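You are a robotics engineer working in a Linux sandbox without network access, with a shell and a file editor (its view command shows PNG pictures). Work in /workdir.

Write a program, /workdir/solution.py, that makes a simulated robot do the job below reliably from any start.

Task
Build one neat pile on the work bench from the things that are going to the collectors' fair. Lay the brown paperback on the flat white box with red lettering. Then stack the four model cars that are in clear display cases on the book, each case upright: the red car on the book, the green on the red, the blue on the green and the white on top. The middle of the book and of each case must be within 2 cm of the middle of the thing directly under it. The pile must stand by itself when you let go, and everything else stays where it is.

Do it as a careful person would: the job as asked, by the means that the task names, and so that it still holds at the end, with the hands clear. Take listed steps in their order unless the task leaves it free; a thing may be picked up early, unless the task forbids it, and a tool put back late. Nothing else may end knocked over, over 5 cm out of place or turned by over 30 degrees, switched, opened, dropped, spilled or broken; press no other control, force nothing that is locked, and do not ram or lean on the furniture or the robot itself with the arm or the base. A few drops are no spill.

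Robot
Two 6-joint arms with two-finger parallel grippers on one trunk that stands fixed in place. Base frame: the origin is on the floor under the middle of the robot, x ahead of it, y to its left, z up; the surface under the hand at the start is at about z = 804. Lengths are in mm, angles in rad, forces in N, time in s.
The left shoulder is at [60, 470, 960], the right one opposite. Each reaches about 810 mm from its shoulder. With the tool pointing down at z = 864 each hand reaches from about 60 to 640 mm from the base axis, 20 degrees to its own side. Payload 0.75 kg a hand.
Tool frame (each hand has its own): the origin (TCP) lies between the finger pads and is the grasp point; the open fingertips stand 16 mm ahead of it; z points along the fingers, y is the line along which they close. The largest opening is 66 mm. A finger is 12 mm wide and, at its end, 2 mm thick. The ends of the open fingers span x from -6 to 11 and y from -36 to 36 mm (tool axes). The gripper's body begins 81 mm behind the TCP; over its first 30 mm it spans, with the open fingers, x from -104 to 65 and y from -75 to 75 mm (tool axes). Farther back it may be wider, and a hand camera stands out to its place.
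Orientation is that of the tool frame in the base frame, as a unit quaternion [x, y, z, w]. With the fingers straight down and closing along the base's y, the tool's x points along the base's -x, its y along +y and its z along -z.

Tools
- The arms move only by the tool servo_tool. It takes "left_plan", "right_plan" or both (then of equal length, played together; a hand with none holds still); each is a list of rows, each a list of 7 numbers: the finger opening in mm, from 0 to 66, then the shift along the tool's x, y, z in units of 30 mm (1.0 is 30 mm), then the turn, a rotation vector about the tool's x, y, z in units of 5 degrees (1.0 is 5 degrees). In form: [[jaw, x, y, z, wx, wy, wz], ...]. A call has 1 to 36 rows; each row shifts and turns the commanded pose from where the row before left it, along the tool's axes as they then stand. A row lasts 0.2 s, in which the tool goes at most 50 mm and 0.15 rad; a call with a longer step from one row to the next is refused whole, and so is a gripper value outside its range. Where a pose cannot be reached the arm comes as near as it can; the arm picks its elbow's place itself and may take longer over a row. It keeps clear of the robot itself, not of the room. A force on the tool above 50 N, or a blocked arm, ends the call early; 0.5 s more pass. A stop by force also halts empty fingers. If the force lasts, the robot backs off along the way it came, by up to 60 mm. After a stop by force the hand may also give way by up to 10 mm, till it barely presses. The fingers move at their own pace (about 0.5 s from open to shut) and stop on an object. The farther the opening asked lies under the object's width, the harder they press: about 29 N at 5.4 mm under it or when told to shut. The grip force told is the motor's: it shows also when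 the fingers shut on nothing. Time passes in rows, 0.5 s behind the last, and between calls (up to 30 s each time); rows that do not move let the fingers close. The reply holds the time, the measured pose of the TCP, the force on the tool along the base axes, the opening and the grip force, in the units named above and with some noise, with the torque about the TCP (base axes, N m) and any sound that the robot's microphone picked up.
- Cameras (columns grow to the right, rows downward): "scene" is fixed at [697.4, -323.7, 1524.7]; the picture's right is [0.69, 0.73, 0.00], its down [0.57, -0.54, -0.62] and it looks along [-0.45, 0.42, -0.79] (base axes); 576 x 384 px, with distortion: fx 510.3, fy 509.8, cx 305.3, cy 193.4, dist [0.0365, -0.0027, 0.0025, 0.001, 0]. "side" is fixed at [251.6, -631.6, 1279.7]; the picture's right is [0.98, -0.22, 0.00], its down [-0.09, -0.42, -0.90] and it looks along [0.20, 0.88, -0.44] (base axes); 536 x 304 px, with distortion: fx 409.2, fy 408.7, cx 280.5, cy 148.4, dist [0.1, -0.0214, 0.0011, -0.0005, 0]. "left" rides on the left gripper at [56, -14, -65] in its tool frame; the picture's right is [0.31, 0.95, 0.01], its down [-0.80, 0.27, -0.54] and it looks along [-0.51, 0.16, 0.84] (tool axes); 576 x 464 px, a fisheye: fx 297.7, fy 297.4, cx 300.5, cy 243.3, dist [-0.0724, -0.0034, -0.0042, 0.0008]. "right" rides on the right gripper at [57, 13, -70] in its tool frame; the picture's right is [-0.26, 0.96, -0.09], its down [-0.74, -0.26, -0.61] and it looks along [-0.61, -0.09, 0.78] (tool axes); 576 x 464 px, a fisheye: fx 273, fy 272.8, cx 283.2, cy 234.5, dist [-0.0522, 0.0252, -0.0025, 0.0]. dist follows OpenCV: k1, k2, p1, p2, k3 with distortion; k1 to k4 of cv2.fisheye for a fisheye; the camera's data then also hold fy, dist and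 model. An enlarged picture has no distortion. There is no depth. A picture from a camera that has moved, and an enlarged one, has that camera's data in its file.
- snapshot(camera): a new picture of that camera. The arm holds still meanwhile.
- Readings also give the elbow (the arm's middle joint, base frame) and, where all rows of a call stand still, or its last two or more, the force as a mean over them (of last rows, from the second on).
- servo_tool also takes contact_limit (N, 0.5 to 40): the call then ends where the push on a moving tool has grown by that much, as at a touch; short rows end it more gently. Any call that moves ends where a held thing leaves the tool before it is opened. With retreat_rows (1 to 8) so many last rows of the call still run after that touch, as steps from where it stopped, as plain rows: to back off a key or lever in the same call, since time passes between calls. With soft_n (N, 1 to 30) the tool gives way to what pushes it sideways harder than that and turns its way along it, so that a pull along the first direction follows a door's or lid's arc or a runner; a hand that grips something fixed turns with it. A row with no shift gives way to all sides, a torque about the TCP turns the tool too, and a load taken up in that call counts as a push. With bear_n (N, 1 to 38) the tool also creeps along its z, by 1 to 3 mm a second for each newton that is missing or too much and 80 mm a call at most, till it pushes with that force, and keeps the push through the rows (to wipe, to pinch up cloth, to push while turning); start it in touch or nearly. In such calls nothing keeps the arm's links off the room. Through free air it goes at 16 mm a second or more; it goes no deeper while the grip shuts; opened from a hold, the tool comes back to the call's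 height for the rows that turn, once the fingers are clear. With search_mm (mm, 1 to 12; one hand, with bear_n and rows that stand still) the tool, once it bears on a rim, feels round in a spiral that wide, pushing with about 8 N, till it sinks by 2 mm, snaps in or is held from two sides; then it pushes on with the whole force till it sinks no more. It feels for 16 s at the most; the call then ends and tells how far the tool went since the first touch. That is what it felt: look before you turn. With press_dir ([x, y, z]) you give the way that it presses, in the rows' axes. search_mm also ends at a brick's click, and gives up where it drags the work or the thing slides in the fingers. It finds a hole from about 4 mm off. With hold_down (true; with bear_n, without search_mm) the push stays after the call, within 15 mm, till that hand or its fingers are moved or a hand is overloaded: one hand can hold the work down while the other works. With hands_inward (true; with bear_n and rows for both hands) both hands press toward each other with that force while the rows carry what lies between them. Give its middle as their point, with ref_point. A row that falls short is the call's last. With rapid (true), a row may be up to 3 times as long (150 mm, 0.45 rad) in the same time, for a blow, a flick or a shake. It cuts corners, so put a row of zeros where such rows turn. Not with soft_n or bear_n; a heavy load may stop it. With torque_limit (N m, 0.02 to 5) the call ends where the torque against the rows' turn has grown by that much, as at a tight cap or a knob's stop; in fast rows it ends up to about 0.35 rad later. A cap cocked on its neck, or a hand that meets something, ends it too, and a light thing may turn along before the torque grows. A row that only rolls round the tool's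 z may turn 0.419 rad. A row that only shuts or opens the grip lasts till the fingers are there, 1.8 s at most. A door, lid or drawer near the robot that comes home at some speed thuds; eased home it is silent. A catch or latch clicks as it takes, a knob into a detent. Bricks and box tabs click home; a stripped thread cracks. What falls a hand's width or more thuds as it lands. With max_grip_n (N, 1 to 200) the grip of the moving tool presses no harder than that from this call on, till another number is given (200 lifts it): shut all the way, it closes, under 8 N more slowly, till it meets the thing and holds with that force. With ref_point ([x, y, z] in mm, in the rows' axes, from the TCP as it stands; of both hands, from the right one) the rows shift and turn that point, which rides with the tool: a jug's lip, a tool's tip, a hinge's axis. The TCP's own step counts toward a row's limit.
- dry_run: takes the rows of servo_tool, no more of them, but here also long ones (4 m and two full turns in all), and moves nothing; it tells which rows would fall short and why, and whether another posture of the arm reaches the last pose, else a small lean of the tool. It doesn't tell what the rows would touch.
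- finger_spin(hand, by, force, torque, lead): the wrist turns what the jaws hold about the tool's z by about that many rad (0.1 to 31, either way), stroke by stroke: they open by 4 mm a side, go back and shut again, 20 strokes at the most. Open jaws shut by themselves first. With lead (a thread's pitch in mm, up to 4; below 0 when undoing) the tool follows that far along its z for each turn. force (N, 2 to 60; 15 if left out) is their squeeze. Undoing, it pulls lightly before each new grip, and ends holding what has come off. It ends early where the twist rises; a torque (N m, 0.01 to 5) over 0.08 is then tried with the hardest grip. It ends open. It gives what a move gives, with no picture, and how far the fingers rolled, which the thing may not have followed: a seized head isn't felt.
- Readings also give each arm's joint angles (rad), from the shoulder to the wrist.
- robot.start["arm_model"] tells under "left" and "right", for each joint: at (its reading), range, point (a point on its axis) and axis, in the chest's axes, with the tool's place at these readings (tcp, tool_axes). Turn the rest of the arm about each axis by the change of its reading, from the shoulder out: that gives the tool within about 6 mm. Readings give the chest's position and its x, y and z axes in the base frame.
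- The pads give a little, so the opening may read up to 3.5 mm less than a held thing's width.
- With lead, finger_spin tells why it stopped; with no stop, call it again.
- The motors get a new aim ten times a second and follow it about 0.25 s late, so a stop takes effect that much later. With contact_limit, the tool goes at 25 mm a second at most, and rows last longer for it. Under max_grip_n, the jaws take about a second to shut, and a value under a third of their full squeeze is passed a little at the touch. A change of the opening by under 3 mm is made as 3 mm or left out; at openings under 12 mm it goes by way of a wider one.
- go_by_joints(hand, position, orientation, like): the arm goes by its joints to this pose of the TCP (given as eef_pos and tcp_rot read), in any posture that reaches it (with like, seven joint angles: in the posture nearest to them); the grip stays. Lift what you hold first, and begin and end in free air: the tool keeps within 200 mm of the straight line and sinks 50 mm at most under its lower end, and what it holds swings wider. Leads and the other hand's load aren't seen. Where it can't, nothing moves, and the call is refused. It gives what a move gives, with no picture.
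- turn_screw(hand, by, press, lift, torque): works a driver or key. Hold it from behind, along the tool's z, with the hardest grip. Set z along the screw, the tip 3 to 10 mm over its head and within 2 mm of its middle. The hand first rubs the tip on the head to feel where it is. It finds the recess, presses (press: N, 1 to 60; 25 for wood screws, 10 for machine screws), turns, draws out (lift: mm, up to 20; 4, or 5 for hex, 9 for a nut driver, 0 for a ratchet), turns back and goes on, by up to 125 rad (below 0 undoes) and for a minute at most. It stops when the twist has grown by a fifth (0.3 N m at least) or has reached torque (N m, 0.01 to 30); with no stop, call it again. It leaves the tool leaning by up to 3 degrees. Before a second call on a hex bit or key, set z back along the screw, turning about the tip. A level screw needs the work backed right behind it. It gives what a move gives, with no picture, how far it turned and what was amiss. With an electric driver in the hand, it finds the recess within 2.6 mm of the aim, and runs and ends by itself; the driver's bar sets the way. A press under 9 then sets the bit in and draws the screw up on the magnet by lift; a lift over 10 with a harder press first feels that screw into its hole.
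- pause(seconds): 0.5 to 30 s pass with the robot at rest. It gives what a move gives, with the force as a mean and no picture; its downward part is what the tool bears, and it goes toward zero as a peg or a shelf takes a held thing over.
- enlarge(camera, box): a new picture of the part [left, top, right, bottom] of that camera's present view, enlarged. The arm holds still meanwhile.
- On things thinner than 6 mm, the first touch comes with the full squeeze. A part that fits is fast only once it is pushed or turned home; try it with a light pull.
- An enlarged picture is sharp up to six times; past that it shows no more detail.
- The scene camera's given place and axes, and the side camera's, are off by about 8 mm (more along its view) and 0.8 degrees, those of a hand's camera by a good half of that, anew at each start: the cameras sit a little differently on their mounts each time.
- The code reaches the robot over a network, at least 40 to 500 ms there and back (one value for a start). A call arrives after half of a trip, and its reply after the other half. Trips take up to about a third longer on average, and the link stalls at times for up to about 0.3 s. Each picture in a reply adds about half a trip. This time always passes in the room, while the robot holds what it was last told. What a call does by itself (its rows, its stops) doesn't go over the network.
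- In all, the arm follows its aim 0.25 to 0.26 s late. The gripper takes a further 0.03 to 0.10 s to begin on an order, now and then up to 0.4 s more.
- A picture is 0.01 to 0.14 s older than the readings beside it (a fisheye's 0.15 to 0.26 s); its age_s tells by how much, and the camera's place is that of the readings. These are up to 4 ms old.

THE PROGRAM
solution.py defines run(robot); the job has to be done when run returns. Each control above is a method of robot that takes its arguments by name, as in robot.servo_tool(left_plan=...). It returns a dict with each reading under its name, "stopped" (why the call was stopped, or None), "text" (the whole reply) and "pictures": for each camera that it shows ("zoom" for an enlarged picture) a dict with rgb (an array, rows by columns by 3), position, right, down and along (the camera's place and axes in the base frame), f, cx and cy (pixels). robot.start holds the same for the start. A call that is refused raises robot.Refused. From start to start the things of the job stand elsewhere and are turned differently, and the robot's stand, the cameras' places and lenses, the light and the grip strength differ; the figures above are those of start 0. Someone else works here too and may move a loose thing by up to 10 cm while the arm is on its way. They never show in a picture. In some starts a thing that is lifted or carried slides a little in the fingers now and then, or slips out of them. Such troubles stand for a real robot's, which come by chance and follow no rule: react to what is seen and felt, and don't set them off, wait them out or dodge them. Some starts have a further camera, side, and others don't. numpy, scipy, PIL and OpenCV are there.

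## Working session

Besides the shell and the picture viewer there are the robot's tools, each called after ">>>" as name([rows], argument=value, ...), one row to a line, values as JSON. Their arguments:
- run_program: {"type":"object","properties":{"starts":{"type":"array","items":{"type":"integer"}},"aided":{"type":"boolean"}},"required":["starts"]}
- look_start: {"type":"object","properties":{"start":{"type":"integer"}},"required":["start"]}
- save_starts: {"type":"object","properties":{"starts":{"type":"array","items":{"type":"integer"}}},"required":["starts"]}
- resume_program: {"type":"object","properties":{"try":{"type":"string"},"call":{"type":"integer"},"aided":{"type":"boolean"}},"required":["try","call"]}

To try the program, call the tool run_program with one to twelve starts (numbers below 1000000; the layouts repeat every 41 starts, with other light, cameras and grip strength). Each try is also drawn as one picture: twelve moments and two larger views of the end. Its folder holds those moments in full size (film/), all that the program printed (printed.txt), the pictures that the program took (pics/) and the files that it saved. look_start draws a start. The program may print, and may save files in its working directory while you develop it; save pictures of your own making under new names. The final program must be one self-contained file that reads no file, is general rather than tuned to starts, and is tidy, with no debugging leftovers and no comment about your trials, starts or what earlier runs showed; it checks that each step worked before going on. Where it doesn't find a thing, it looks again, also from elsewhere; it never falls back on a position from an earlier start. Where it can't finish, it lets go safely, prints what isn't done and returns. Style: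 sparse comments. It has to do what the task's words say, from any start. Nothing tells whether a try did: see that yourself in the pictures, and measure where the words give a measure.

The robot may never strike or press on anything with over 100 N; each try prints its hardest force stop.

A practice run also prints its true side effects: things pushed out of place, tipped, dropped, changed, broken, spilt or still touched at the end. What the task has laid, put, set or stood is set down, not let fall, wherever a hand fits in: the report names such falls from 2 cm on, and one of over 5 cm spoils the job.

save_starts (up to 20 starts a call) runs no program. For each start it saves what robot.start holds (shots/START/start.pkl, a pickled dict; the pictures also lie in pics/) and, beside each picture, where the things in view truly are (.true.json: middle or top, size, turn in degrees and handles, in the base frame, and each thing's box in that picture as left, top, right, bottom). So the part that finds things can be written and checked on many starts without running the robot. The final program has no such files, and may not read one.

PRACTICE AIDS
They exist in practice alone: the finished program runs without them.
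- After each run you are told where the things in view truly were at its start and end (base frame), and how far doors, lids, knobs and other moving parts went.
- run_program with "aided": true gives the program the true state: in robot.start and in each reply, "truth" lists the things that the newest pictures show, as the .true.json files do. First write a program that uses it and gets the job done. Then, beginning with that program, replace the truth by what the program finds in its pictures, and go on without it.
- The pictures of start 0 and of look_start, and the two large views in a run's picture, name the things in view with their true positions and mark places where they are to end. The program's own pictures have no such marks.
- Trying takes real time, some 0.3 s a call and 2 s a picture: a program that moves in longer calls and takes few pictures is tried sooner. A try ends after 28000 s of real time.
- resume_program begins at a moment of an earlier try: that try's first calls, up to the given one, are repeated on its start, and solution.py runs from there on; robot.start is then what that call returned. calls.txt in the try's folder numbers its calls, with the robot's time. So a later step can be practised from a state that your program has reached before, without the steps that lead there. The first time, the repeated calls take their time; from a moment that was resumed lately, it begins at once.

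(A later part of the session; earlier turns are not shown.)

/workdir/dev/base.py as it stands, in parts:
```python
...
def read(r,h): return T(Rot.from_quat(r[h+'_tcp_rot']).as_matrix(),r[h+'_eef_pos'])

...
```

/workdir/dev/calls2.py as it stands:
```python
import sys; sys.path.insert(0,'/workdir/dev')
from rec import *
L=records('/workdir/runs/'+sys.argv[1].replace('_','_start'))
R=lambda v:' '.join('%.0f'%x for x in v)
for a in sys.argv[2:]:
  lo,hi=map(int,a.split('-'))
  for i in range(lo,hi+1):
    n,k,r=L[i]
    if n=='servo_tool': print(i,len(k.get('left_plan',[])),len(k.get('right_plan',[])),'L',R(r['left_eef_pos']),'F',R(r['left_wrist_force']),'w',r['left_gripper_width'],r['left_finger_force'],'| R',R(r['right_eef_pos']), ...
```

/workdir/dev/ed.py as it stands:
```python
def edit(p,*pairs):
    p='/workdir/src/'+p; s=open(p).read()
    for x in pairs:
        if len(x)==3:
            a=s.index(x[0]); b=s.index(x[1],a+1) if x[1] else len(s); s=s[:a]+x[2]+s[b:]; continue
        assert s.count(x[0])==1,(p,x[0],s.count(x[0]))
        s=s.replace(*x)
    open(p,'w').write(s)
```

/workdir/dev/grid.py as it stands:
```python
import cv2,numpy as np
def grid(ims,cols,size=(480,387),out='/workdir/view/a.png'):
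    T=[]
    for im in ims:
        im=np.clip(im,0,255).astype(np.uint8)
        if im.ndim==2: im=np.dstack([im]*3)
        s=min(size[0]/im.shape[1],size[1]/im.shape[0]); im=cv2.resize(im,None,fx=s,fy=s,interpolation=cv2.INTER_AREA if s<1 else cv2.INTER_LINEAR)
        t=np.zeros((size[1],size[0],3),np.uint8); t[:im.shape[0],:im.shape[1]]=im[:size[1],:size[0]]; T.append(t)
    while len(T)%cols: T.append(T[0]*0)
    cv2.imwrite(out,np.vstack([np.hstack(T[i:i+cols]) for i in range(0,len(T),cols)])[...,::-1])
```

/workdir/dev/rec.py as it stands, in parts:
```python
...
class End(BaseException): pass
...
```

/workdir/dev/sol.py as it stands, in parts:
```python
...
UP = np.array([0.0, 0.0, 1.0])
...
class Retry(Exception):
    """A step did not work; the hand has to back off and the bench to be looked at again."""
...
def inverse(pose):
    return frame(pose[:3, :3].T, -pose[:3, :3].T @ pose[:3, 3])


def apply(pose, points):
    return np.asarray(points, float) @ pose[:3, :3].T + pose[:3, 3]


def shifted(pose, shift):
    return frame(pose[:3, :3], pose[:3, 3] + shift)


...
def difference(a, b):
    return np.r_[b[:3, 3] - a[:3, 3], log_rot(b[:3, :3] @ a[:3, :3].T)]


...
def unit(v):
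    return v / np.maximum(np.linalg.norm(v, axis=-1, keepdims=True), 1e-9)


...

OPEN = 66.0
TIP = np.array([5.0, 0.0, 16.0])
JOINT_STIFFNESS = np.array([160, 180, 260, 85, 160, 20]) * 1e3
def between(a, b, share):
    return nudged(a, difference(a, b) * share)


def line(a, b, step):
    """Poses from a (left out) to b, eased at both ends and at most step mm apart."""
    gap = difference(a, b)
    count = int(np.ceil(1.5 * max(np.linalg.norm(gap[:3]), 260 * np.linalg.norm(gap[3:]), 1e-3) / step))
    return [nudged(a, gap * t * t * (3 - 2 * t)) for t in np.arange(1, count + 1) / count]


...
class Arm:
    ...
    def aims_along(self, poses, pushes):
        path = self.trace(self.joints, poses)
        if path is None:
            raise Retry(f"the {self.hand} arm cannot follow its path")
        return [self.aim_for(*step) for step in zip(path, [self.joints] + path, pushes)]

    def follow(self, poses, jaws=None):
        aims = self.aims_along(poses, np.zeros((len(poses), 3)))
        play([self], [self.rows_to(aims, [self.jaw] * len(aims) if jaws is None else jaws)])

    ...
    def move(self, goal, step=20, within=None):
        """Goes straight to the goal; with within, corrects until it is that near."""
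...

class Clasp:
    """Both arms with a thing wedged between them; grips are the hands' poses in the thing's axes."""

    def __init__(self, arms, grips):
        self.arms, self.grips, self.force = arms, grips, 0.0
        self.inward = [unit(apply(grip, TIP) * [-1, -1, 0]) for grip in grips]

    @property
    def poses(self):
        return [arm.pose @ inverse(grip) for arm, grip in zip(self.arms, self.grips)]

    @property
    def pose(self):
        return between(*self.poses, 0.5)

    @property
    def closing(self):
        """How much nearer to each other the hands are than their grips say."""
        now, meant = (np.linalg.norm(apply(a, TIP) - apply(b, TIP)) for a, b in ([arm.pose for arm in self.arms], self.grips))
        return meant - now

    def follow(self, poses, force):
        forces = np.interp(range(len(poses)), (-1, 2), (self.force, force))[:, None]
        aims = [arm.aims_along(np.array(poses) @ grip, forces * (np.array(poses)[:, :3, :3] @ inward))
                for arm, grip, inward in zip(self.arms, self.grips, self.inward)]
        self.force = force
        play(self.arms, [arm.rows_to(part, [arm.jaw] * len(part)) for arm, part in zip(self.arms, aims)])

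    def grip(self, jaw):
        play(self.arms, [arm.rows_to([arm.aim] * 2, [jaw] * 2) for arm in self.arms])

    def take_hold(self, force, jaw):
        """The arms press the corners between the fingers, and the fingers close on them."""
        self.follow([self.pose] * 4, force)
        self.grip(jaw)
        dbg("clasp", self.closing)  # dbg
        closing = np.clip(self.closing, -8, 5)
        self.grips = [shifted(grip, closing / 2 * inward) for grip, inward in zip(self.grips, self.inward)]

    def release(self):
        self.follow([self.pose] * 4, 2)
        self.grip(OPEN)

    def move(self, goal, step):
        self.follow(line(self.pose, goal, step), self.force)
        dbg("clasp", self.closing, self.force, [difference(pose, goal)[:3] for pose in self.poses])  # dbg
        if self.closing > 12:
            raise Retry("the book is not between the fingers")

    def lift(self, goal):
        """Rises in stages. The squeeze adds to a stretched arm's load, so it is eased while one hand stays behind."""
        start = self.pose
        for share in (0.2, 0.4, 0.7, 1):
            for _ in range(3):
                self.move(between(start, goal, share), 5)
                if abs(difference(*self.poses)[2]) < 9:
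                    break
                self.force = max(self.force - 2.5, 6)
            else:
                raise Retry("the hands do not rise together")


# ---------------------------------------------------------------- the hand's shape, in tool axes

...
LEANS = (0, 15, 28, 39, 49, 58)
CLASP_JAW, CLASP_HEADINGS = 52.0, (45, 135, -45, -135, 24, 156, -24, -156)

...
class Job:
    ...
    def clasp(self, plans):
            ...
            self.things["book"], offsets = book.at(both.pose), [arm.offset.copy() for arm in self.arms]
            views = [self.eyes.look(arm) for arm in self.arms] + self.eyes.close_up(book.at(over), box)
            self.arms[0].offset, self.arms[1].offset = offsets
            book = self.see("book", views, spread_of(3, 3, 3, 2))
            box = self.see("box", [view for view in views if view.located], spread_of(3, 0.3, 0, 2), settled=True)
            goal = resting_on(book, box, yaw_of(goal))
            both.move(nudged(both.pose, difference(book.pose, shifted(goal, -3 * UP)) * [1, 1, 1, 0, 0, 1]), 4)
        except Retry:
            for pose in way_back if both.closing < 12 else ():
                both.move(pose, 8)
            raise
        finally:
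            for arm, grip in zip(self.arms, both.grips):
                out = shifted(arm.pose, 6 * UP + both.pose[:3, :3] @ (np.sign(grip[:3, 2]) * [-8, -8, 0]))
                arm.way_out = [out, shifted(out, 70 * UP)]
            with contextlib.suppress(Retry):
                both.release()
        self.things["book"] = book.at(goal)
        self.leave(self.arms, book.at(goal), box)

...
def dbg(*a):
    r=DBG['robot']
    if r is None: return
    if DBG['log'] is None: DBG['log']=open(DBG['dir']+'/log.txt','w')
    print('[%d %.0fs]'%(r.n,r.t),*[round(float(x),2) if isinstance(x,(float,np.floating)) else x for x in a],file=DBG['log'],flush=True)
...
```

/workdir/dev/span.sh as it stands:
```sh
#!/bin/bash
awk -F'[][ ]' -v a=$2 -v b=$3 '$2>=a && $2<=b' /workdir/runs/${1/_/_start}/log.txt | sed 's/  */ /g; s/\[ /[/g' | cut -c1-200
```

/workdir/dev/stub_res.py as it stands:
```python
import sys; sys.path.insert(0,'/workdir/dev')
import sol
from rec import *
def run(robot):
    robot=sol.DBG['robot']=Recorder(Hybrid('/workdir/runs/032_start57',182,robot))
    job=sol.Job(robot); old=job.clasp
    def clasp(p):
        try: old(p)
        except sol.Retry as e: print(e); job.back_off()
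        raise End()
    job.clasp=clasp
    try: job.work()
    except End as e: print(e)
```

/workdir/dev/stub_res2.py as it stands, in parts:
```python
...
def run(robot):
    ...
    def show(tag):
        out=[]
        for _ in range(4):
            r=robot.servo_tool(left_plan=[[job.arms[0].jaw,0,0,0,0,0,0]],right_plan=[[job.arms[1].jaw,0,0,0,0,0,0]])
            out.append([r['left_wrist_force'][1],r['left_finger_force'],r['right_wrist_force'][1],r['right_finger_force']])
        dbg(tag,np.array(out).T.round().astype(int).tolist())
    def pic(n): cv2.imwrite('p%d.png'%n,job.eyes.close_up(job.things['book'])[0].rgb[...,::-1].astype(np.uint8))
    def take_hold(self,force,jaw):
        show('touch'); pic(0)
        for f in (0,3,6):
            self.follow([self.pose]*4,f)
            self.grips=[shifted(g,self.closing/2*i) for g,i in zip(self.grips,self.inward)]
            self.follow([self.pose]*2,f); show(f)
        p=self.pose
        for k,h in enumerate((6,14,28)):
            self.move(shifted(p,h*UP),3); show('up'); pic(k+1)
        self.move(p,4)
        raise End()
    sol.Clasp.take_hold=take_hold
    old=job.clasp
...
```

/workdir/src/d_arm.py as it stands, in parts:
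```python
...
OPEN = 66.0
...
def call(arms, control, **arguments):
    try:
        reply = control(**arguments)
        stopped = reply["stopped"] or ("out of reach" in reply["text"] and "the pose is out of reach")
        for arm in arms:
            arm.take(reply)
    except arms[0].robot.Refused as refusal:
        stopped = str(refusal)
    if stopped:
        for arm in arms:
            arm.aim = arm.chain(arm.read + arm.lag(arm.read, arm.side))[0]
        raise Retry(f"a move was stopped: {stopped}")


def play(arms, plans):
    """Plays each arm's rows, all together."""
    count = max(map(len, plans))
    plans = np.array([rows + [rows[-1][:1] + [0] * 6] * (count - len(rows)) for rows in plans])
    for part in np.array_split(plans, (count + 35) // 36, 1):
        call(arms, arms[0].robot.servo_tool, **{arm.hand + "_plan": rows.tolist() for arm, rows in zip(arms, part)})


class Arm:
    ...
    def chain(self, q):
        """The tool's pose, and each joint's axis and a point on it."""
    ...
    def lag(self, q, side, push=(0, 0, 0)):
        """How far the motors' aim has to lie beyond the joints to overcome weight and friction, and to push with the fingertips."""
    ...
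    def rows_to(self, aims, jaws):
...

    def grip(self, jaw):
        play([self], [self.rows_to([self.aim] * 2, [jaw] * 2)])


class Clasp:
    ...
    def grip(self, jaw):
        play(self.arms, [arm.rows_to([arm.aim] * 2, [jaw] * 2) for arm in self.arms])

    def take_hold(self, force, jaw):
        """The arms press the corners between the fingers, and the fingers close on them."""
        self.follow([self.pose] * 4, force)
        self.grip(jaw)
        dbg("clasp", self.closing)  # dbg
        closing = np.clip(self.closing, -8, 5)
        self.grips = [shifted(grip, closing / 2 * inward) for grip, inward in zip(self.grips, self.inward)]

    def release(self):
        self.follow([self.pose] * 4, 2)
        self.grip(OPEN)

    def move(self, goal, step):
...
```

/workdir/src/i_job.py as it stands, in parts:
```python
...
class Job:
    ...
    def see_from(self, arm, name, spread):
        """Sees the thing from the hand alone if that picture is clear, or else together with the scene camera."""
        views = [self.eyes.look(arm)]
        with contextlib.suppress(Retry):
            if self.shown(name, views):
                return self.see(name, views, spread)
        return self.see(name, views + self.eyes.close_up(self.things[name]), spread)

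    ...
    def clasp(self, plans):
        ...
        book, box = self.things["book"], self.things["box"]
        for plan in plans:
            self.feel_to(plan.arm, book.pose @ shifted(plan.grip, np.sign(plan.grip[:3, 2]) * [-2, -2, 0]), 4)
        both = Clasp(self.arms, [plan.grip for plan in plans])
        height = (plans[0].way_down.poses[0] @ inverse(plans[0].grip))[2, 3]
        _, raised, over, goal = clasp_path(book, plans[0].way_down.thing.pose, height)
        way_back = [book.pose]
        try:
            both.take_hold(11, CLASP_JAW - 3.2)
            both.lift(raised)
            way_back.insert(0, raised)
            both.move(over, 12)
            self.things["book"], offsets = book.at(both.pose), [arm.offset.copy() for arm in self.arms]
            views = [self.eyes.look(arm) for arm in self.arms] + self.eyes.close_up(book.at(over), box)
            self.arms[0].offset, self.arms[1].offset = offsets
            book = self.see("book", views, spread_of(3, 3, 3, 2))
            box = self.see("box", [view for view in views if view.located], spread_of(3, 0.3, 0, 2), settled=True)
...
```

View /workdir/view/a.png

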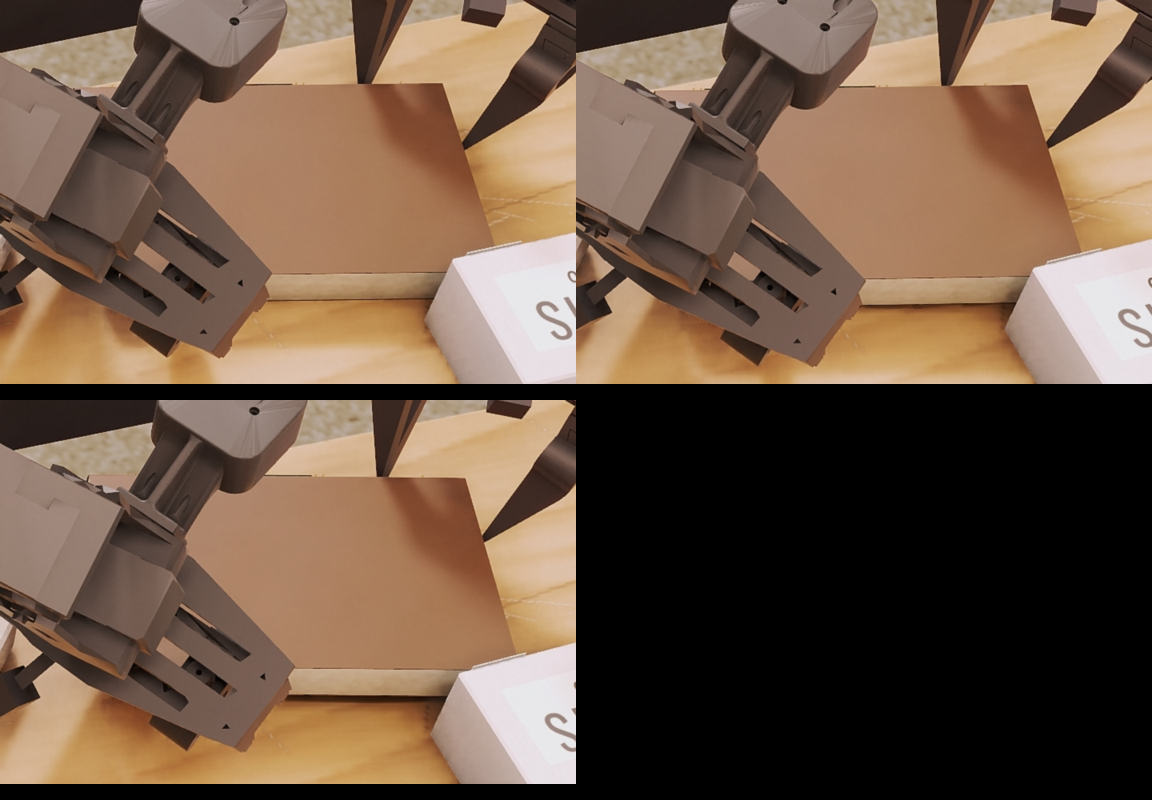

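```bash
cd /workdir && python - <<'P'
s=open('dev/stub_res2.py').read()
a=s.index("        show('touch')"); b=s.index("        raise End()\n    sol.Clasp")
s=s[:a]+'''        for f in (3,8):
            self.follow([self.pose]*4,f)
            self.grips=[shifted(g,self.closing/2*i) for g,i in zip(self.grips,self.inward)]
        p=shifted(self.pose,[-16,0,0])
        for k,h in enumerate((4,14,28,45)):
            try: self.move(shifted(p,h*UP),3); show('up')
            finally: pic(k)
        self.move(p,4)
'''+s[b:]
open('dev/stub_res2.py','w').write(s)
P
cp dev/stub_res2.py solution.py; python dev/t_j.py 035_57 left,right 212-212 218-218
```

```text
212 l read [ 658   62 2348  317  491 2564] aim- [  8 -40 -11   5 -11   9] tau [-0.9  4.5  4.2 -0.6  0.6  0. ] F [-0.3, 3.6, -13.4] 
218 l read [ 666   38 2347  311  504 2583] aim- [ 12 -57 -24 -18  28  23] tau [-0.1 -1.2 -2.1  0.1 -0.5 -0. ] F [3.2, -2.3, 3.6] STOP
212 r read [  894   941   895   593  1194 -1438] aim- [ 24 -58 -25  20   6  13] tau [-5.   4.6  1.  -1.9 -1.8 -0. ] F [10.1, 1.3, -9.4] 
218 r read [  895   934   879   574  1223 -1428] aim- [ 21 -68 -23  14   4  19] tau [ 0.6 -0.6  0.2  0.1  0.5 -0.1] F [-2.6, -2.4, 1.3] STOP
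```

>>> resume_program(try="032_start57", call=182)

```text
start 57: the program ran to its end; ended at 294 s after 13 calls; force stops 0; side effects: safe papers is still touched; picture: runs/036_start57/film.png
truly, at the start (base frame, mm): paperback middle [319.0, 150.0, 813.0], turned 167.0 degrees; document box middle [307.0, -52.0, 817.0], turned 48.0 degrees; cased model car middle [424.0, 75.0, 826.0], turned 16.0 degrees; cased model car middle [459.0, -1.0, 826.0], turned -3.0 degrees; cased model car middle [329.0, -391.0, 826.0], turned -104.0 degrees; cased model car middle [394.0, -193.0, 826.0], turned -89.0 degrees; flat rechargeable battery middle [531.0, -306.0, 810.0], turned -62.0 degrees; parts box middle [432.0, 239.0, 827.0], turned -91.0 degrees; paint jar cap middle [601.0, -148.0, 843.0], turned -125.0 degrees; flat rechargeable battery middle [556.0, -373.0, 810.0], turned 19.0 degrees; paint jar cap middle [579.0, -83.0, 843.0], turned -100.0 degrees; dull fastback body shell middle [529.0, 179.0, 811.0], turned -30.0 degrees; paint jar middle [601.0, -148.0, 819.0], turned -125.0 degrees; resin window mould middle [514.0, -464.0, 809.0], turned -132.0 degrees; paint jar middle [579.0, -83.0, 819.0], turned -100.0 degrees; paint jar cap middle [657.0, -273.0, 843.0], turned -88.0 degrees
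truly, at the end (base frame, mm): paperback middle [319.0, 148.0, 813.0], turned -76.0 degrees; document box middle [303.0, -56.0, 817.0], turned 51.0 degrees; cased model car middle [517.0, 337.0, 826.0], turned 135.0 degrees; cased model car middle [506.0, 59.0, 826.0], turned -2.0 degrees; cased model car middle [329.0, -391.0, 826.0], turned -104.0 degrees; cased model car middle [394.0, -193.0, 826.0], turned -89.0 degrees; parts box middle [432.0, 239.0, 827.0], turned -90.0 degrees; dull fastback body shell middle [529.0, 179.0, 811.0], turned -30.0 degrees; paint jar middle [579.0, -83.0, 819.0], turned -100.0 degrees; paint jar cap middle [579.0, -83.0, 843.0], turned -100.0 degrees; dull van body shell middle [618.0, 5.0, 816.0], turned -56.0 degrees; paint jar middle [601.0, -148.0, 819.0], turned -125.0 degrees; paint jar cap middle [601.0, -148.0, 843.0], turned -125.0 degrees; axle tray middle [656.0, 264.0, 814.0], turned -74.0 degrees; flat rechargeable battery middle [531.0, -306.0, 810.0], turned -62.0 degrees; polishing compound bar middle [734.0, -78.0, 814.0], turned 0.0 degrees
the green is not where it should be
a move was stopped: stopped in row 5 (left hand): the held thing left the tool; the commanded pose is now the measured one
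```

```bash
cd /workdir && dev/span.sh 036_57 183 260 | sed 's/array//g'| cut -c1-150
```

```text
[185 283s] clasp 0.76 8 [([0.9, -1.3, 1.2]), ([7.4, -0.4, 4.9])]
[189 286s] up [[0, 0, 0, 0], [6, 6, 6, 6], [15, 16, 16, 16], [2, 2, 2, 2]]
[193 291s] clasp 0.29 8 [([-1.3, 0.9, 4. ]), ([2.4, 1.5, 3.5])]
```

```bash
cd /workdir && python dev/calls2.py 036_57 183-185 191-193;  python dev/calls2.py 035_57 206-206 212-212 218-218; python - <<'P'
import sys,glob,cv2; sys.path.insert(0,'/workdir/dev')
from grid import grid
F=sorted(glob.glob('/workdir/runs/036_start57/p?.png')); grid([cv2.imread(f)[...,::-1] for f in F],2,(576,400))
P
```

```text
183 4 4 L 297 243 824 F -12 18 4 w 52.7 1.4 | R 349 58 828 F -14 -29 6 w 52.6 3.1 
184 4 4 L 298 242 824 F 1 6 7 w 52.6 6.4 | R 350 58 828 F -18 -27 3 w 52.3 2.0 
185 9 9 L 279 244 827 F 9 1 -8 w 52.6 6.0 | R 330 59 828 F 22 15 -0 w 52.2 1.7 
191 7 7 L 284 241 836 F 5 -2 3 w 52.4 0.5 | R 338 56 838 F 2 2 0 w 51.7 0.2 row 5 (left hand): the held thing left 
193 3 3 L 297 243 822 F -10 12 8 w 53.0 1.4 | R 345 57 825 F -2 -15 17 w 52.4 1.9 
206 3 3 L 300 243 834 F -2 4 -13 w 52.0 2.1 | R 356 59 835 F 0 -3 -11 w 52.9 1.3 
212 5 5 L 303 245 842 F -0 4 -13 w 52.0 1.3 | R 353 61 842 F 10 1 -9 w 52.7 6.5 
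218 8 8 L 301 243 849 F 3 -2 4 w 51.5 0.1 | R 353 59 849 F -3 -2 1 w 52.1 0.1 row 5 (right hand): the held thing left
```

View /workdir/view/a.png

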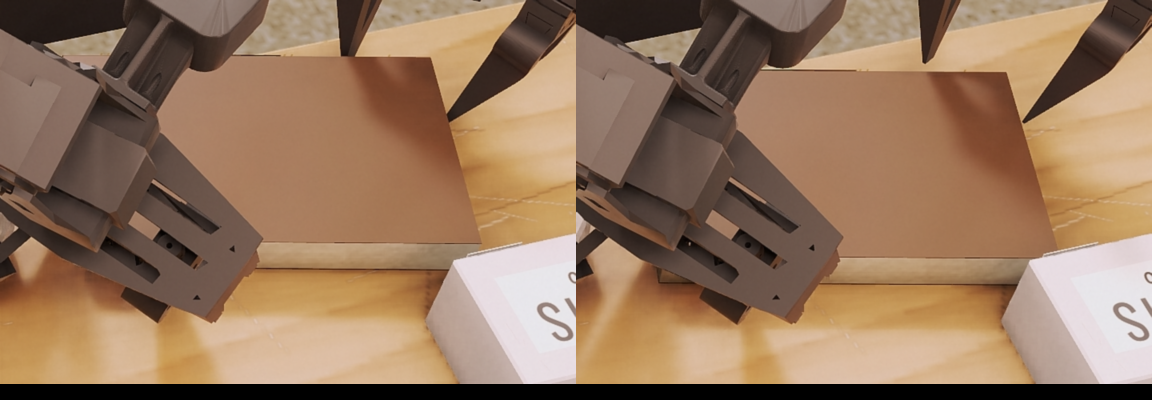

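```bash
cd /workdir && cat > /tmp/e.py <<'P'
import sys; sys.path.insert(0,'/workdir/dev')
from ed import edit
edit('d_arm.py',
('''    if stopped:
        for arm in arms:
            arm.aim = arm.chain(arm.read + arm.lag(arm.read, arm.side))[0]
''','''    if stopped:
        for arm in arms:
            arm.side = np.zeros(6)
            arm.aim = arm.chain(arm.read + arm.lag(arm.read, arm.side))[0]
'''),
('def play(arms, plans):','def play(arms, plans, **options):'),
('''**{arm.hand + "_plan": rows.tolist() for arm, rows in zip(arms, part)})''','''**{arm.hand + "_plan": rows.tolist() for arm, rows in zip(arms, part)}, **options)'''),
('''    def grip(self, jaw):
        play(self.arms, [arm.rows_to([arm.aim] * 2, [jaw] * 2) for arm in self.arms])
''','''    def grip(self, jaw, force):
        play(self.arms, [arm.rows_to([arm.aim] * 3, [jaw] * 3) for arm in self.arms], max_grip_n=force)
'''),
('        self.grip(jaw)\n','        self.grip(jaw, 0.65 * force)\n'),
('''        self.follow([self.pose] * 4, 2)
        self.grip(OPEN)
''','''        with contextlib.suppress(Retry):
            self.follow([self.pose] * 4, 2)
        self.grip(OPEN, 200)
'''))
edit('i_job.py',('both.take_hold(11, CLASP_JAW - 3.2)','both.take_hold(11, CLASP_JAW - 14)'))
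P
python /tmp/e.py && ./build.sh && cp dev/stub_res.py solution.py
```

```text
(no output)
```

>>> resume_program(try="032_start57", call=182)

```text
start 57: the program ran to its end; ended at 325 s after 29 calls; force stops 0; side effects: none; picture: runs/037_start57/film.png
truly, at the start (base frame, mm): paperback middle [319.0, 150.0, 813.0], turned 167.0 degrees; document box middle [307.0, -52.0, 817.0], turned 48.0 degrees; cased model car middle [424.0, 75.0, 826.0], turned 16.0 degrees; cased model car middle [459.0, -1.0, 826.0], turned -3.0 degrees; cased model car middle [329.0, -391.0, 826.0], turned -104.0 degrees; cased model car middle [394.0, -193.0, 826.0], turned -89.0 degrees; flat rechargeable battery middle [531.0, -306.0, 810.0], turned -62.0 degrees; parts box middle [432.0, 239.0, 827.0], turned -91.0 degrees; paint jar cap middle [601.0, -148.0, 843.0], turned -125.0 degrees; flat rechargeable battery middle [556.0, -373.0, 810.0], turned 19.0 degrees; paint jar cap middle [579.0, -83.0, 843.0], turned -100.0 degrees; dull fastback body shell middle [529.0, 179.0, 811.0], turned -30.0 degrees; paint jar middle [601.0, -148.0, 819.0], turned -125.0 degrees; resin window mould middle [514.0, -464.0, 809.0], turned -132.0 degrees; paint jar middle [579.0, -83.0, 819.0], turned -100.0 degrees; paint jar cap middle [657.0, -273.0, 843.0], turned -88.0 degrees
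truly, at the end (base frame, mm): paperback middle [304.0, -53.0, 843.0], turned 5.0 degrees; document box middle [307.0, -52.0, 817.0], turned 48.0 degrees; cased model car middle [517.0, 337.0, 826.0], turned 135.0 degrees; cased model car middle [506.0, 59.0, 826.0], turned -2.0 degrees; cased model car middle [329.0, -391.0, 826.0], turned -104.0 degrees; cased model car middle [394.0, -193.0, 826.0], turned -89.0 degrees; parts box middle [433.0, 238.0, 827.0], turned -90.0 degrees; dull fastback body shell middle [529.0, 179.0, 811.0], turned -30.0 degrees; paint jar cap middle [579.0, -83.0, 843.0], turned -100.0 degrees; paint jar middle [579.0, -83.0, 819.0], turned -100.0 degrees; flat rechargeable battery middle [531.0, -306.0, 810.0], turned -62.0 degrees; dull van body shell middle [618.0, 5.0, 816.0], turned -56.0 degrees; paint jar cap middle [601.0, -148.0, 843.0], turned -125.0 degrees; paint jar middle [601.0, -148.0, 819.0], turned -125.0 degrees; flat rechargeable battery middle [556.0, -373.0, 810.0], turned 19.0 degrees; paint jar cap middle [657.0, -273.0, 843.0], turned -88.0 degrees
the green is not where it should be
```

```bash
cd /workdir && python dev/calls2.py 037_57 183-200 2>&1 | grep -v -E "^ |Trace|Index"; dev/span.sh 037_57 183 230 | sed 's/array//g'| cut -c1-150
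```

```text
183 4 4 L 298 242 825 F -16 33 3 w 52.9 6.1 | R 348 58 828 F 6 -19 9 w 52.9 9.2 
184 3 3 L 298 242 825 F -15 33 4 w 52.9 6.0 | R 348 58 828 F 7 -19 8 w 52.9 9.1 
185 6 6 L 299 240 844 F -2 8 -13 w 53.0 6.5 | R 352 56 843 F 5 -7 -12 w 51.8 5.9 
186 5 5 L 297 244 859 F -7 12 -15 w 52.9 6.2 | R 348 60 862 F 23 6 -7 w 51.7 5.9 
187 8 8 L 298 240 889 F 1 8 -13 w 52.9 6.3 | R 351 56 883 F 3 -6 -11 w 51.6 5.3 
188 2 2 L 294 245 884 F 7 -1 -5 w 52.9 6.2 | R 344 61 886 F 7 -6 3 w 51.6 5.1 
189 8 8 L 296 241 912 F 1 7 -12 w 52.1 5.7 | R 351 57 908 F 6 -0 -9 w 50.5 4.5 
190 26 26 L 322 41 913 F -8 23 -3 w 51.8 5.8 | R 286 -149 904 F 9 2 -6 w 50.4 6.4 
196 21 21 L 327 45 855 F -2 10 5 w 49.4 5.9 | R 284 -145 854 F 2 -8 10 w 49.0 6.3 
197 4 4 L 325 47 856 F 11 -9 -7 w 47.4 5.3 | R 287 -146 854 F -6 -5 3 w 47.3 6.0 
198 3 3 L 322 44 858 F 5 -7 -7 w 66.0 0.1 | R 287 -146 854 F 4 2 2 w 66.0 0.2 
199 3 0 L 326 57 862 F 11 -15 -4 w 66.0 0.2 | R 287 -146 854 F 2 2 1 w 66.0 0.1 
[184 279s] clasp -4.03
[185 281s] clasp -0.3 11 [([-4.1, 2.4, -5.1]), ([-2.6, 3. , 3. ])]
[186 283s] clasp 0.1 11 [([-1.8, -1.7, -0.8]), ([0.1, -1.3, 0.3])]
[187 285s] clasp 0.56 11 [([-4.3, 3.6, -7.2]), ([-2.9, 3. , 4.7])]
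[188 286s] clasp 0.38 8.5 [([1.2, -2.2, -0.4]), ([3.2, -2.1, 0.4])]
[189 289s] clasp -0.43 8.5 [([-2.5, 2.5, -3.4]), ([-4.1, 2.3, 4.9])]
[190 295s] clasp 2.43 8.5 [([3.3, 3.2, -1.4]), ([0.4, 1.3, 4.2])]
[195 298s] see#16 book share 0.76 [71, 80, 161] moved [0.9 -0.9 1.2] [3.6 -0.7 0.4] at [310.8 -57.3 890.6]
[195 298s] see#17 box share 0.88 [0, 97, 87] moved [-0.1 -0.2 -0.2] [-0. 0. 0.3] at [311.6 -54.3 812.7]
[196 304s] clasp 0.97 8.5 [([-1.5, -0.6, -1.6]), ([1.4, -2.3, -3.1])]
[211 324s] see#18 book share 0.83 [68, 116, 106, 188, 212] moved [-2.7 -1.4 0.3] [-0.3 -0.2 -0.7] at [309. -55.6 838.9]
[211 324s] see#19 box share 0.94 [0, 19, 0, 0, 34] moved [0.6 0.8 -0.1] [-0. -0. -0.2] at [312.2 -53.5 812.6]
```

```bash
cd /workdir && cat > /tmp/e.py <<'P'
import sys; sys.path.insert(0,'/workdir/dev')
from ed import edit
edit('d_arm.py',
('OPEN = 66.0\n','OPEN, CLASP_JAW, CLASP_PUSH, CLASP_PINCH = 66.0, 52.0, 11.0, 7.0\n'),
('class Clasp:','# ---------------------------------------------------------------- the hand','''class Clasp:
    """Both arms with a thing's corners wedged between their fingers; grips are the hands' poses in the thing's axes."""

    def __init__(self, arms, grips):
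        self.arms, self.grips, self.force = arms, grips, 0.0
        self.inward = [unit(apply(grip, TIP) * [-1, -1, 0]) for grip in grips]

    @property
    def poses(self):
        return [arm.pose @ inverse(grip) for arm, grip in zip(self.arms, self.grips)]

    @property
    def pose(self):
        return between(*self.poses, 0.5)

    @property
    def closing(self):
        """How much nearer to each other the hands are than their grips say."""
        hands = [arm.pose for arm in self.arms]
        now, meant = (np.linalg.norm(apply(a, TIP) - apply(b, TIP)) for a, b in (hands, self.grips))
        return meant - now

    @property
    def holds(self):
        return self.closing < 12 and all(arm.width > CLASP_JAW - 12 for arm in self.arms)

    def follow(self, poses, force):
        forces = np.interp(range(len(poses)), (-1, 2), (self.force, force))[:, None]
        aims = [arm.aims_along(np.array(poses) @ grip, forces * (np.array(poses)[:, :3, :3] @ inward))
                for arm, grip, inward in zip(self.arms, self.grips, self.inward)]
        self.force = force
        play(self.arms, [arm.rows_to(part, [arm.jaw] * len(part)) for arm, part in zip(self.arms, aims)])

    def grip(self, jaw, force):
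        play(self.arms, [arm.rows_to([arm.aim] * 3, [jaw] * 3) for arm in self.arms], max_grip_n=force)

    def take_hold(self):
        """The arms push toward each other, and a light pinch keeps all four pads in touch."""
        self.follow([self.pose] * 4, CLASP_PUSH)
        self.grip(CLASP_JAW - 14, CLASP_PINCH)
        dbg("clasp", self.closing)  # dbg
        closing = np.clip(self.closing, -8, 5)
        self.grips = [shifted(grip, closing / 2 * inward) for grip, inward in zip(self.grips, self.inward)]

    def release(self):
        with contextlib.suppress(Retry):
            self.follow([self.pose] * 4, 2)
        self.grip(CLASP_JAW + 6, 200)

    def move(self, goal, step, force=CLASP_PUSH):
        self.follow(line(self.pose, goal, step), force)
        dbg("clasp", self.closing, force, [arm.width for arm in self.arms], [difference(pose, goal)[2].round() for pose in self.poses])  # dbg
        if not self.holds:
            raise Retry("the book is not between the fingers")

    def lift(self, goal):
        """Rises in stages. The push adds to a stretched arm's load, so it is eased while a hand stays behind."""
        start, force = self.pose, CLASP_PUSH
        for share in (0.2, 0.4, 0.7, 1):
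            stage = between(start, goal, share)
            for _ in range(3):
                self.move(stage, 5, force)
                if min(pose[2, 3] for pose in self.poses) > stage[2, 3] - 10:
                    break
                force = max(force - 2.5, 6)
            else:
                raise Retry("the hands do not rise together")


'''))
edit('g_plan.py',('CLASP_JAW, CLASP_HEADINGS = 52.0, (','CLASP_HEADINGS = ('))
edit('i_job.py',('both.take_hold(11, CLASP_JAW - 14)','both.take_hold()'),('if both.closing < 12 else','if both.holds else'),
('''            with contextlib.suppress(Retry):
                both.release()
''','''            both.release()
'''))
P
python /tmp/e.py && ./build.sh && cp dev/stub.py solution.py && cp dev/sol.py dev/sol038.py
```

```text
(no output)
```

>>> run_program(starts=[139,180,221,52,134])

```text
start 139: the program ran to its end; ended at 474 s after 319 calls; force stops 0; side effects: none; picture: runs/038_start139/film.png
truly, at the start (base frame, mm): paperback middle [334.0, 153.0, 840.0], turned -9.0 degrees; document box middle [307.0, -52.0, 817.0], turned 48.0 degrees; cased model car middle [419.0, 77.0, 826.0], turned 16.0 degrees; cased model car middle [459.0, -1.0, 826.0], turned -3.0 degrees; cased model car middle [329.0, -391.0, 826.0], turned -104.0 degrees; cased model car middle [394.0, -193.0, 826.0], turned -89.0 degrees; flat rechargeable battery middle [531.0, -306.0, 810.0], turned -62.0 degrees; parts box middle [432.0, 239.0, 827.0], turned -91.0 degrees; paint jar cap middle [601.0, -148.0, 843.0], turned -125.0 degrees; flat rechargeable battery middle [556.0, -373.0, 810.0], turned 19.0 degrees; paint jar cap middle [579.0, -83.0, 843.0], turned -100.0 degrees; paint jar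 middle [601.0, -148.0, 819.0], turned -125.0 degrees; dull fastback body shell middle [529.0, 179.0, 811.0], turned -30.0 degrees; paint jar middle [579.0, -83.0, 819.0], turned -100.0 degrees; resin window mould middle [514.0, -464.0, 809.0], turned -132.0 degrees; paint jar cap middle [657.0, -273.0, 843.0], turned -88.0 degrees
truly, at the end (base frame, mm): paperback middle [308.0, -52.0, 843.0], turned -85.0 degrees; document box middle [308.0, -55.0, 817.0], turned 48.0 degrees; cased model car middle [309.0, -47.0, 878.0], turned -131.0 degrees; cased model car middle [310.0, -46.0, 925.0], turned 49.0 degrees; cased model car middle [311.0, -45.0, 972.0], turned -131.0 degrees; cased model car middle [309.0, -47.0, 1019.0], turned -130.0 degrees; resin window mould middle [514.0, -464.0, 809.0], turned -132.0 degrees; parts box middle [432.0, 239.0, 827.0], turned -91.0 degrees; rebuilt sedan middle [561.0, 414.0, 814.0], turned -57.0 degrees; flat rechargeable battery middle [556.0, -373.0, 810.0], turned 19.0 degrees; flat rechargeable battery middle [531.0, -306.0, 810.0], turned -62.0 degrees; resin window mould middle [549.0, -589.0, 809.0], turned -86.0 degrees
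truly, parts that move: press lever turns from 0 (shut) to 85 (open) degrees: -0 at the start, -0 to -0 on the way, -0 at the end; rear wheels turns from 0 (shut) to 360 (open) degrees: -0 at the start, -0 to -0 on the way, -0 at the end; front wheels turns from 0 (shut) to 360 (open) degrees: -0 at the start, -0 to -0 on the way, -0 at the end; front wheels turns from 0 (shut) to 360 (open) degrees: -0 at the start, -0 to -0 on the way, -0 at the end; rear wheels turns from 0 (shut) to 360 (open) degrees: -0 at the start, -0 to -0 on the way, -0 at the end; front wheels turns from 0 (shut) to 360 (open) degrees: -0 at the start, -0 to -0 on the way, -0 at the end; battery contact spring slides from 0 (shut) to 2 (open) mm: -0 at the start, -0 to -0 on the way, -0 at the end; rear wheels turns from 0 (shut) to 360 (open) degrees: -0 at the start, -0 to -0 on the way, -0 at the end

start 180: the program ran to its end; ended at 403 s after 283 calls; force stops 0; side effects: none; picture: runs/038_start180/film.png
truly, at the start (base frame, mm): paperback middle [329.0, 151.0, 838.0], turned -12.0 degrees; document box middle [307.0, -52.0, 817.0], turned 48.0 degrees; cased model car middle [421.0, 76.0, 826.0], turned 16.0 degrees; cased model car middle [459.0, -1.0, 826.0], turned -3.0 degrees; cased model car middle [329.0, -391.0, 826.0], turned -104.0 degrees; cased model car middle [394.0, -193.0, 826.0], turned -89.0 degrees; parts box middle [432.0, 239.0, 827.0], turned -91.0 degrees; flat rechargeable battery middle [531.0, -306.0, 810.0], turned -62.0 degrees; paint jar cap middle [579.0, -83.0, 843.0], turned -100.0 degrees; paint jar cap middle [601.0, -148.0, 843.0], turned -125.0 degrees; dull fastback body shell middle [529.0, 179.0, 811.0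], turned -30.0 degrees; paint jar middle [579.0, -83.0, 819.0], turned -100.0 degrees; paint jar middle [601.0, -148.0, 819.0], turned -125.0 degrees; flat rechargeable battery middle [556.0, -373.0, 810.0], turned 19.0 degrees; paint jar cap middle [657.0, -273.0, 843.0], turned -88.0 degrees; dull van body shell middle [618.0, 5.0, 816.0], turned -56.0 degrees
truly, at the end (base frame, mm): paperback middle [313.0, -54.0, 843.0], turned 148.0 degrees; document box middle [306.0, -51.0, 817.0], turned 48.0 degrees; cased model car middle [312.0, -53.0, 878.0], turned 139.0 degrees; cased model car middle [315.0, -54.0, 925.0], turned -41.0 degrees; cased model car middle [316.0, -53.0, 972.0], turned -42.0 degrees; cased model car middle [317.0, -52.0, 1019.0], turned -42.0 degrees; resin window mould middle [514.0, -464.0, 809.0], turned -132.0 degrees; parts box middle [432.0, 239.0, 827.0], turned -91.0 degrees; flat rechargeable battery middle [556.0, -373.0, 810.0], turned 19.0 degrees; flat rechargeable battery middle [531.0, -306.0, 810.0], turned -62.0 degrees; resin window mould middle [549.0, -589.0, 809.0], turned -86.0 degrees
truly, parts that move: rear wheels turns from 0 (shut) to 360 (open) degrees: -0 at the start, -0 to -0 on the way, -0 at the end; front wheels turns from 0 (shut) to 360 (open) degrees: -0 at the start, -0 to -0 on the way, -0 at the end; front wheels turns from 0 (shut) to 360 (open) degrees: -0 at the start, -0 to -0 on the way, -0 at the end; rear wheels turns from 0 (shut) to 360 (open) degrees: -0 at the start, -0 to -0 on the way, -0 at the end; front wheels turns from 0 (shut) to 360 (open) degrees: -0 at the start, -0 to -0 on the way, -0 at the end; rear wheels turns from 0 (shut) to 360 (open) degrees: -0 at the start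, -0 to -0 on the way, -0 at the end; battery contact spring slides from 0 (shut) to 2 (open) mm: -0 at the start, -0 to -0 on the way, -0 at the end; press lever turns from 0 (shut) to 85 (open) degrees: -0 at the start, -0 to -0 on the way, -0 at the end

start 221: the program ran to its end; ended at 545 s after 392 calls; force stops 0; side effects: none; picture: runs/038_start221/film.png
truly, at the start (base frame, mm): paperback middle [314.0, 154.0, 813.0], turned 165.0 degrees; document box middle [307.0, -52.0, 817.0], turned 48.0 degrees; cased model car middle [419.0, 77.0, 826.0], turned 16.0 degrees; cased model car middle [459.0, -1.0, 826.0], turned -3.0 degrees; cased model car middle [329.0, -391.0, 826.0], turned -104.0 degrees; cased model car middle [394.0, -193.0, 826.0], turned -89.0 degrees; parts box middle [432.0, 239.0, 827.0], turned -91.0 degrees; paint jar cap middle [579.0, -83.0, 843.0], turned -100.0 degrees; paint jar cap middle [601.0, -148.0, 843.0], turned -125.0 degrees; flat rechargeable battery middle [531.0, -306.0, 810.0], turned -62.0 degrees; paint jar middle [579.0, -83.0, 819.0], turned -100.0 degrees; dull fastback body shell middle [529.0, 179.0, 811.0], turned -30.0 degrees; paint jar middle [601.0, -148.0, 819.0], turned -125.0 degrees; flat rechargeable battery middle [556.0, -373.0, 810.0], turned 19.0 degrees; paint jar cap middle [657.0, -273.0, 843.0], turned -88.0 degrees; dull van body shell middle [618.0, 5.0, 816.0], turned -56.0 degrees
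truly, at the end (base frame, mm): paperback middle [306.0, -50.0, 843.0], turned -54.0 degrees; document box middle [307.0, -52.0, 817.0], turned 48.0 degrees; cased model car middle [305.0, -50.0, 878.0], turned -133.0 degrees; cased model car middle [305.0, -47.0, 925.0], turned 45.0 degrees; cased model car middle [306.0, -47.0, 972.0], turned -135.0 degrees; cased model car middle [306.0, -47.0, 1019.0], turned -136.0 degrees; resin window mould middle [514.0, -464.0, 809.0], turned -132.0 degrees; parts box middle [432.0, 239.0, 827.0], turned -91.0 degrees; flat rechargeable battery middle [556.0, -373.0, 810.0], turned 19.0 degrees; flat rechargeable battery middle [531.0, -306.0, 810.0], turned -62.0 degrees; resin window mould middle [549.0, -589.0, 809.0], turned -86.0 degrees
truly, parts that move: front wheels turns from 0 (shut) to 360 (open) degrees: -0 at the start, -0 to -0 on the way, -0 at the end; rear wheels turns from 0 (shut) to 360 (open) degrees: -0 at the start, -0 to -0 on the way, -0 at the end; front wheels turns from 0 (shut) to 360 (open) degrees: -0 at the start, -0 to -0 on the way, -0 at the end; front wheels turns from 0 (shut) to 360 (open) degrees: -0 at the start, -0 to -0 on the way, -0 at the end; rear wheels turns from 0 (shut) to 360 (open) degrees: -0 at the start, -0 to -0 on the way, -0 at the end; rear wheels turns from 0 (shut) to 360 (open) degrees: -0 at the start, -0 to -0 on the way, -0 at the end; battery contact spring slides from 0 (shut) to 2 (open) mm: -0 at the start, -0 to -0 on the way, -0 at the end; press lever turns from 0 (shut) to 85 (open) degrees: -0 at the start, -0 to -0 on the way, -0 at the end
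the red is not where it should be

start 52: the program ran to its end; ended at 450 s after 354 calls; force stops 0; side effects: none; picture: runs/038_start52/film.png
truly, at the start (base frame, mm): paperback middle [454.0, 245.0, 843.0], turned 93.0 degrees; document box middle [339.0, 72.0, 816.0], turned 128.0 degrees; cased model car middle [540.0, 95.0, 824.0], turned -7.0 degrees; cased model car middle [501.0, -7.0, 824.0], turned 7.0 degrees; cased model car middle [395.0, -196.0, 824.0], turned -89.0 degrees; cased model car middle [562.0, -92.0, 824.0], turned -80.0 degrees; parts box middle [449.0, 344.0, 826.0], turned -87.0 degrees; front wheels middle [517.0, 434.0, 818.0], turned to -0.0 degrees (shut 0.0, open 360.0); dull van body shell middle [640.0, 212.0, 815.0], turned -155.0 degrees; dull fastback body shell middle [609.0, 348.0, 809.0], turned -110.0 degrees; rebuilt sedan middle [524.0, 457.0, 812.0], turned -108.0 degrees; rear wheels middle [531.0, 479.0, 818.0], turned to -0.0 degrees (shut 0.0, open 360.0); wheel axle middle [700.0, 294.0, 809.0], turned -105.0 degrees; polishing compound bar middle [689.0, 101.0, 813.0], turned 13.0 degrees; wheel axle middle [708.0, 311.0, 809.0], turned -105.0 degrees; paint jar cap middle [626.0, -30.0, 841.0], turned -53.0 degrees
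truly, at the end (base frame, mm): paperback middle [337.0, 76.0, 842.0], turned -84.0 degrees; document box middle [339.0, 72.0, 816.0], turned 128.0 degrees; cased model car middle [338.0, 76.0, 876.0], turned -52.0 degrees; cased model car middle [338.0, 77.0, 923.0], turned 128.0 degrees; cased model car middle [339.0, 79.0, 970.0], turned -80.0 degrees; cased model car middle [334.0, 81.0, 1017.0], turned -80.0 degrees; parts box middle [449.0, 344.0, 826.0], turned -87.0 degrees; front wheels middle [517.0, 434.0, 818.0], turned to -0.0 degrees (shut 0.0, open 360.0); rebuilt sedan middle [524.0, 457.0, 812.0], turned -108.0 degrees; rear wheels middle [531.0, 479.0, 818.0], turned to -0.0 degrees (shut 0.0, open 360.0); resin window mould middle [545.0, -470.0, 808.0], turned -81.0 degrees; rear wheels middle [569.0, 551.0, 816.0], turned to -0.0 degrees (shut 0.0, open 360.0); rebuilt coupe middle [586.0, 536.0, 811.0], turned -42.0 degrees
truly, parts that move: front wheels turns from 0 (shut) to 360 (open) degrees: -0 at the start, -0 to -0 on the way, -0 at the end; rear wheels turns from 0 (shut) to 360 (open) degrees: -0 at the start, -0 to -0 on the way, -0 at the end; rear wheels turns from 0 (shut) to 360 (open) degrees: -0 at the start, -0 to -0 on the way, -0 at the end; rear wheels turns from 0 (shut) to 360 (open) degrees: -0 at the start, -0 to -0 on the way, -0 at the end; front wheels turns from 0 (shut) to 360 (open) degrees: -0 at the start, -0 to -0 on the way, -0 at the end; front wheels turns from 0 (shut) to 360 (open) degrees: -0 at the start, -0 to -0 on the way, -0 at the end; sealer switch turns from -12 (shut) to 12 (open) degrees: -12 at the start, -12 to -12 on the way, -12 at the end; battery contact spring slides from 0 (shut) to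 2 (open) mm: -0 at the start, -0 to -0 on the way, -0 at the end
the book is not where it should be

start 134: the program ran to its end; ended at 483 s after 354 calls; force stops 0; side effects: none; picture: runs/038_start134/film.png
truly, at the start (base frame, mm): paperback middle [453.0, 254.0, 846.0], turned 93.0 degrees; document box middle [339.0, 72.0, 816.0], turned 128.0 degrees; cased model car middle [540.0, 95.0, 824.0], turned -7.0 degrees; cased model car middle [501.0, -7.0, 824.0], turned 7.0 degrees; cased model car middle [395.0, -196.0, 824.0], turned -89.0 degrees; cased model car middle [562.0, -92.0, 824.0], turned -80.0 degrees; parts box middle [449.0, 344.0, 826.0], turned -87.0 degrees; dull van body shell middle [640.0, 212.0, 815.0], turned -155.0 degrees; dull fastback body shell middle [609.0, 348.0, 809.0], turned -110.0 degrees; rebuilt sedan middle [524.0, 457.0, 812.0], turned -108.0 degrees; paint jar cap middle [626.0, -30.0, 841.0], turned -53.0 degrees; polishing compound bar middle [689.0, 101.0, 813.0], turned 13.0 degrees; paint jar middle [626.0, -30.0, 818.0], turned -53.0 degrees; flat rechargeable battery middle [641.0, -165.0, 808.0], turned -33.0 degrees; flat rechargeable battery middle [637.0, -238.0, 808.0], turned 4.0 degrees; axle tray middle [709.0, 327.0, 813.0], turned -105.0 degrees
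truly, at the end (base frame, mm): paperback middle [338.0, 72.0, 842.0], turned 39.0 degrees; document box middle [339.0, 72.0, 816.0], turned 128.0 degrees; cased model car middle [338.0, 72.0, 876.0], turned -52.0 degrees; cased model car middle [336.0, 68.0, 923.0], turned 130.0 degrees; cased model car middle [336.0, 68.0, 970.0], turned -51.0 degrees; cased model car middle [337.0, 68.0, 1017.0], turned -141.0 degrees; parts box middle [449.0, 344.0, 826.0], turned -87.0 degrees; rebuilt sedan middle [524.0, 457.0, 812.0], turned -108.0 degrees; resin window mould middle [545.0, -470.0, 808.0], turned -81.0 degrees; rebuilt coupe middle [586.0, 536.0, 811.0], turned -42.0 degrees
truly, parts that move: press lever turns from 0 (shut) to 85 (open) degrees: -0 at the start, -0 to -0 on the way, -0 at the end; front wheels turns from 0 (shut) to 360 (open) degrees: -0 at the start, -0 to -0 on the way, -0 at the end; rear wheels turns from 0 (shut) to 360 (open) degrees: -0 at the start, -0 to -0 on the way, -0 at the end; front wheels turns from 0 (shut) to 360 (open) degrees: -0 at the start, -0 to -0 on the way, -0 at the end; rear wheels turns from 0 (shut) to 360 (open) degrees: -0 at the start, -0 to -0 on the way, -0 at the end; rear wheels turns from 0 (shut) to 360 (open) degrees: -0 at the start, -0 to -0 on the way, -0 at the end; curing lamp start button slides from 0 (shut) to 2 (open) mm: -0 at the start, -0 to -0 on the way, -0 at the end; sealer switch turns from -12 (shut) to 12 (open) degrees: -12 at the start, -12 to -12 on the way, -12 at the end
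```

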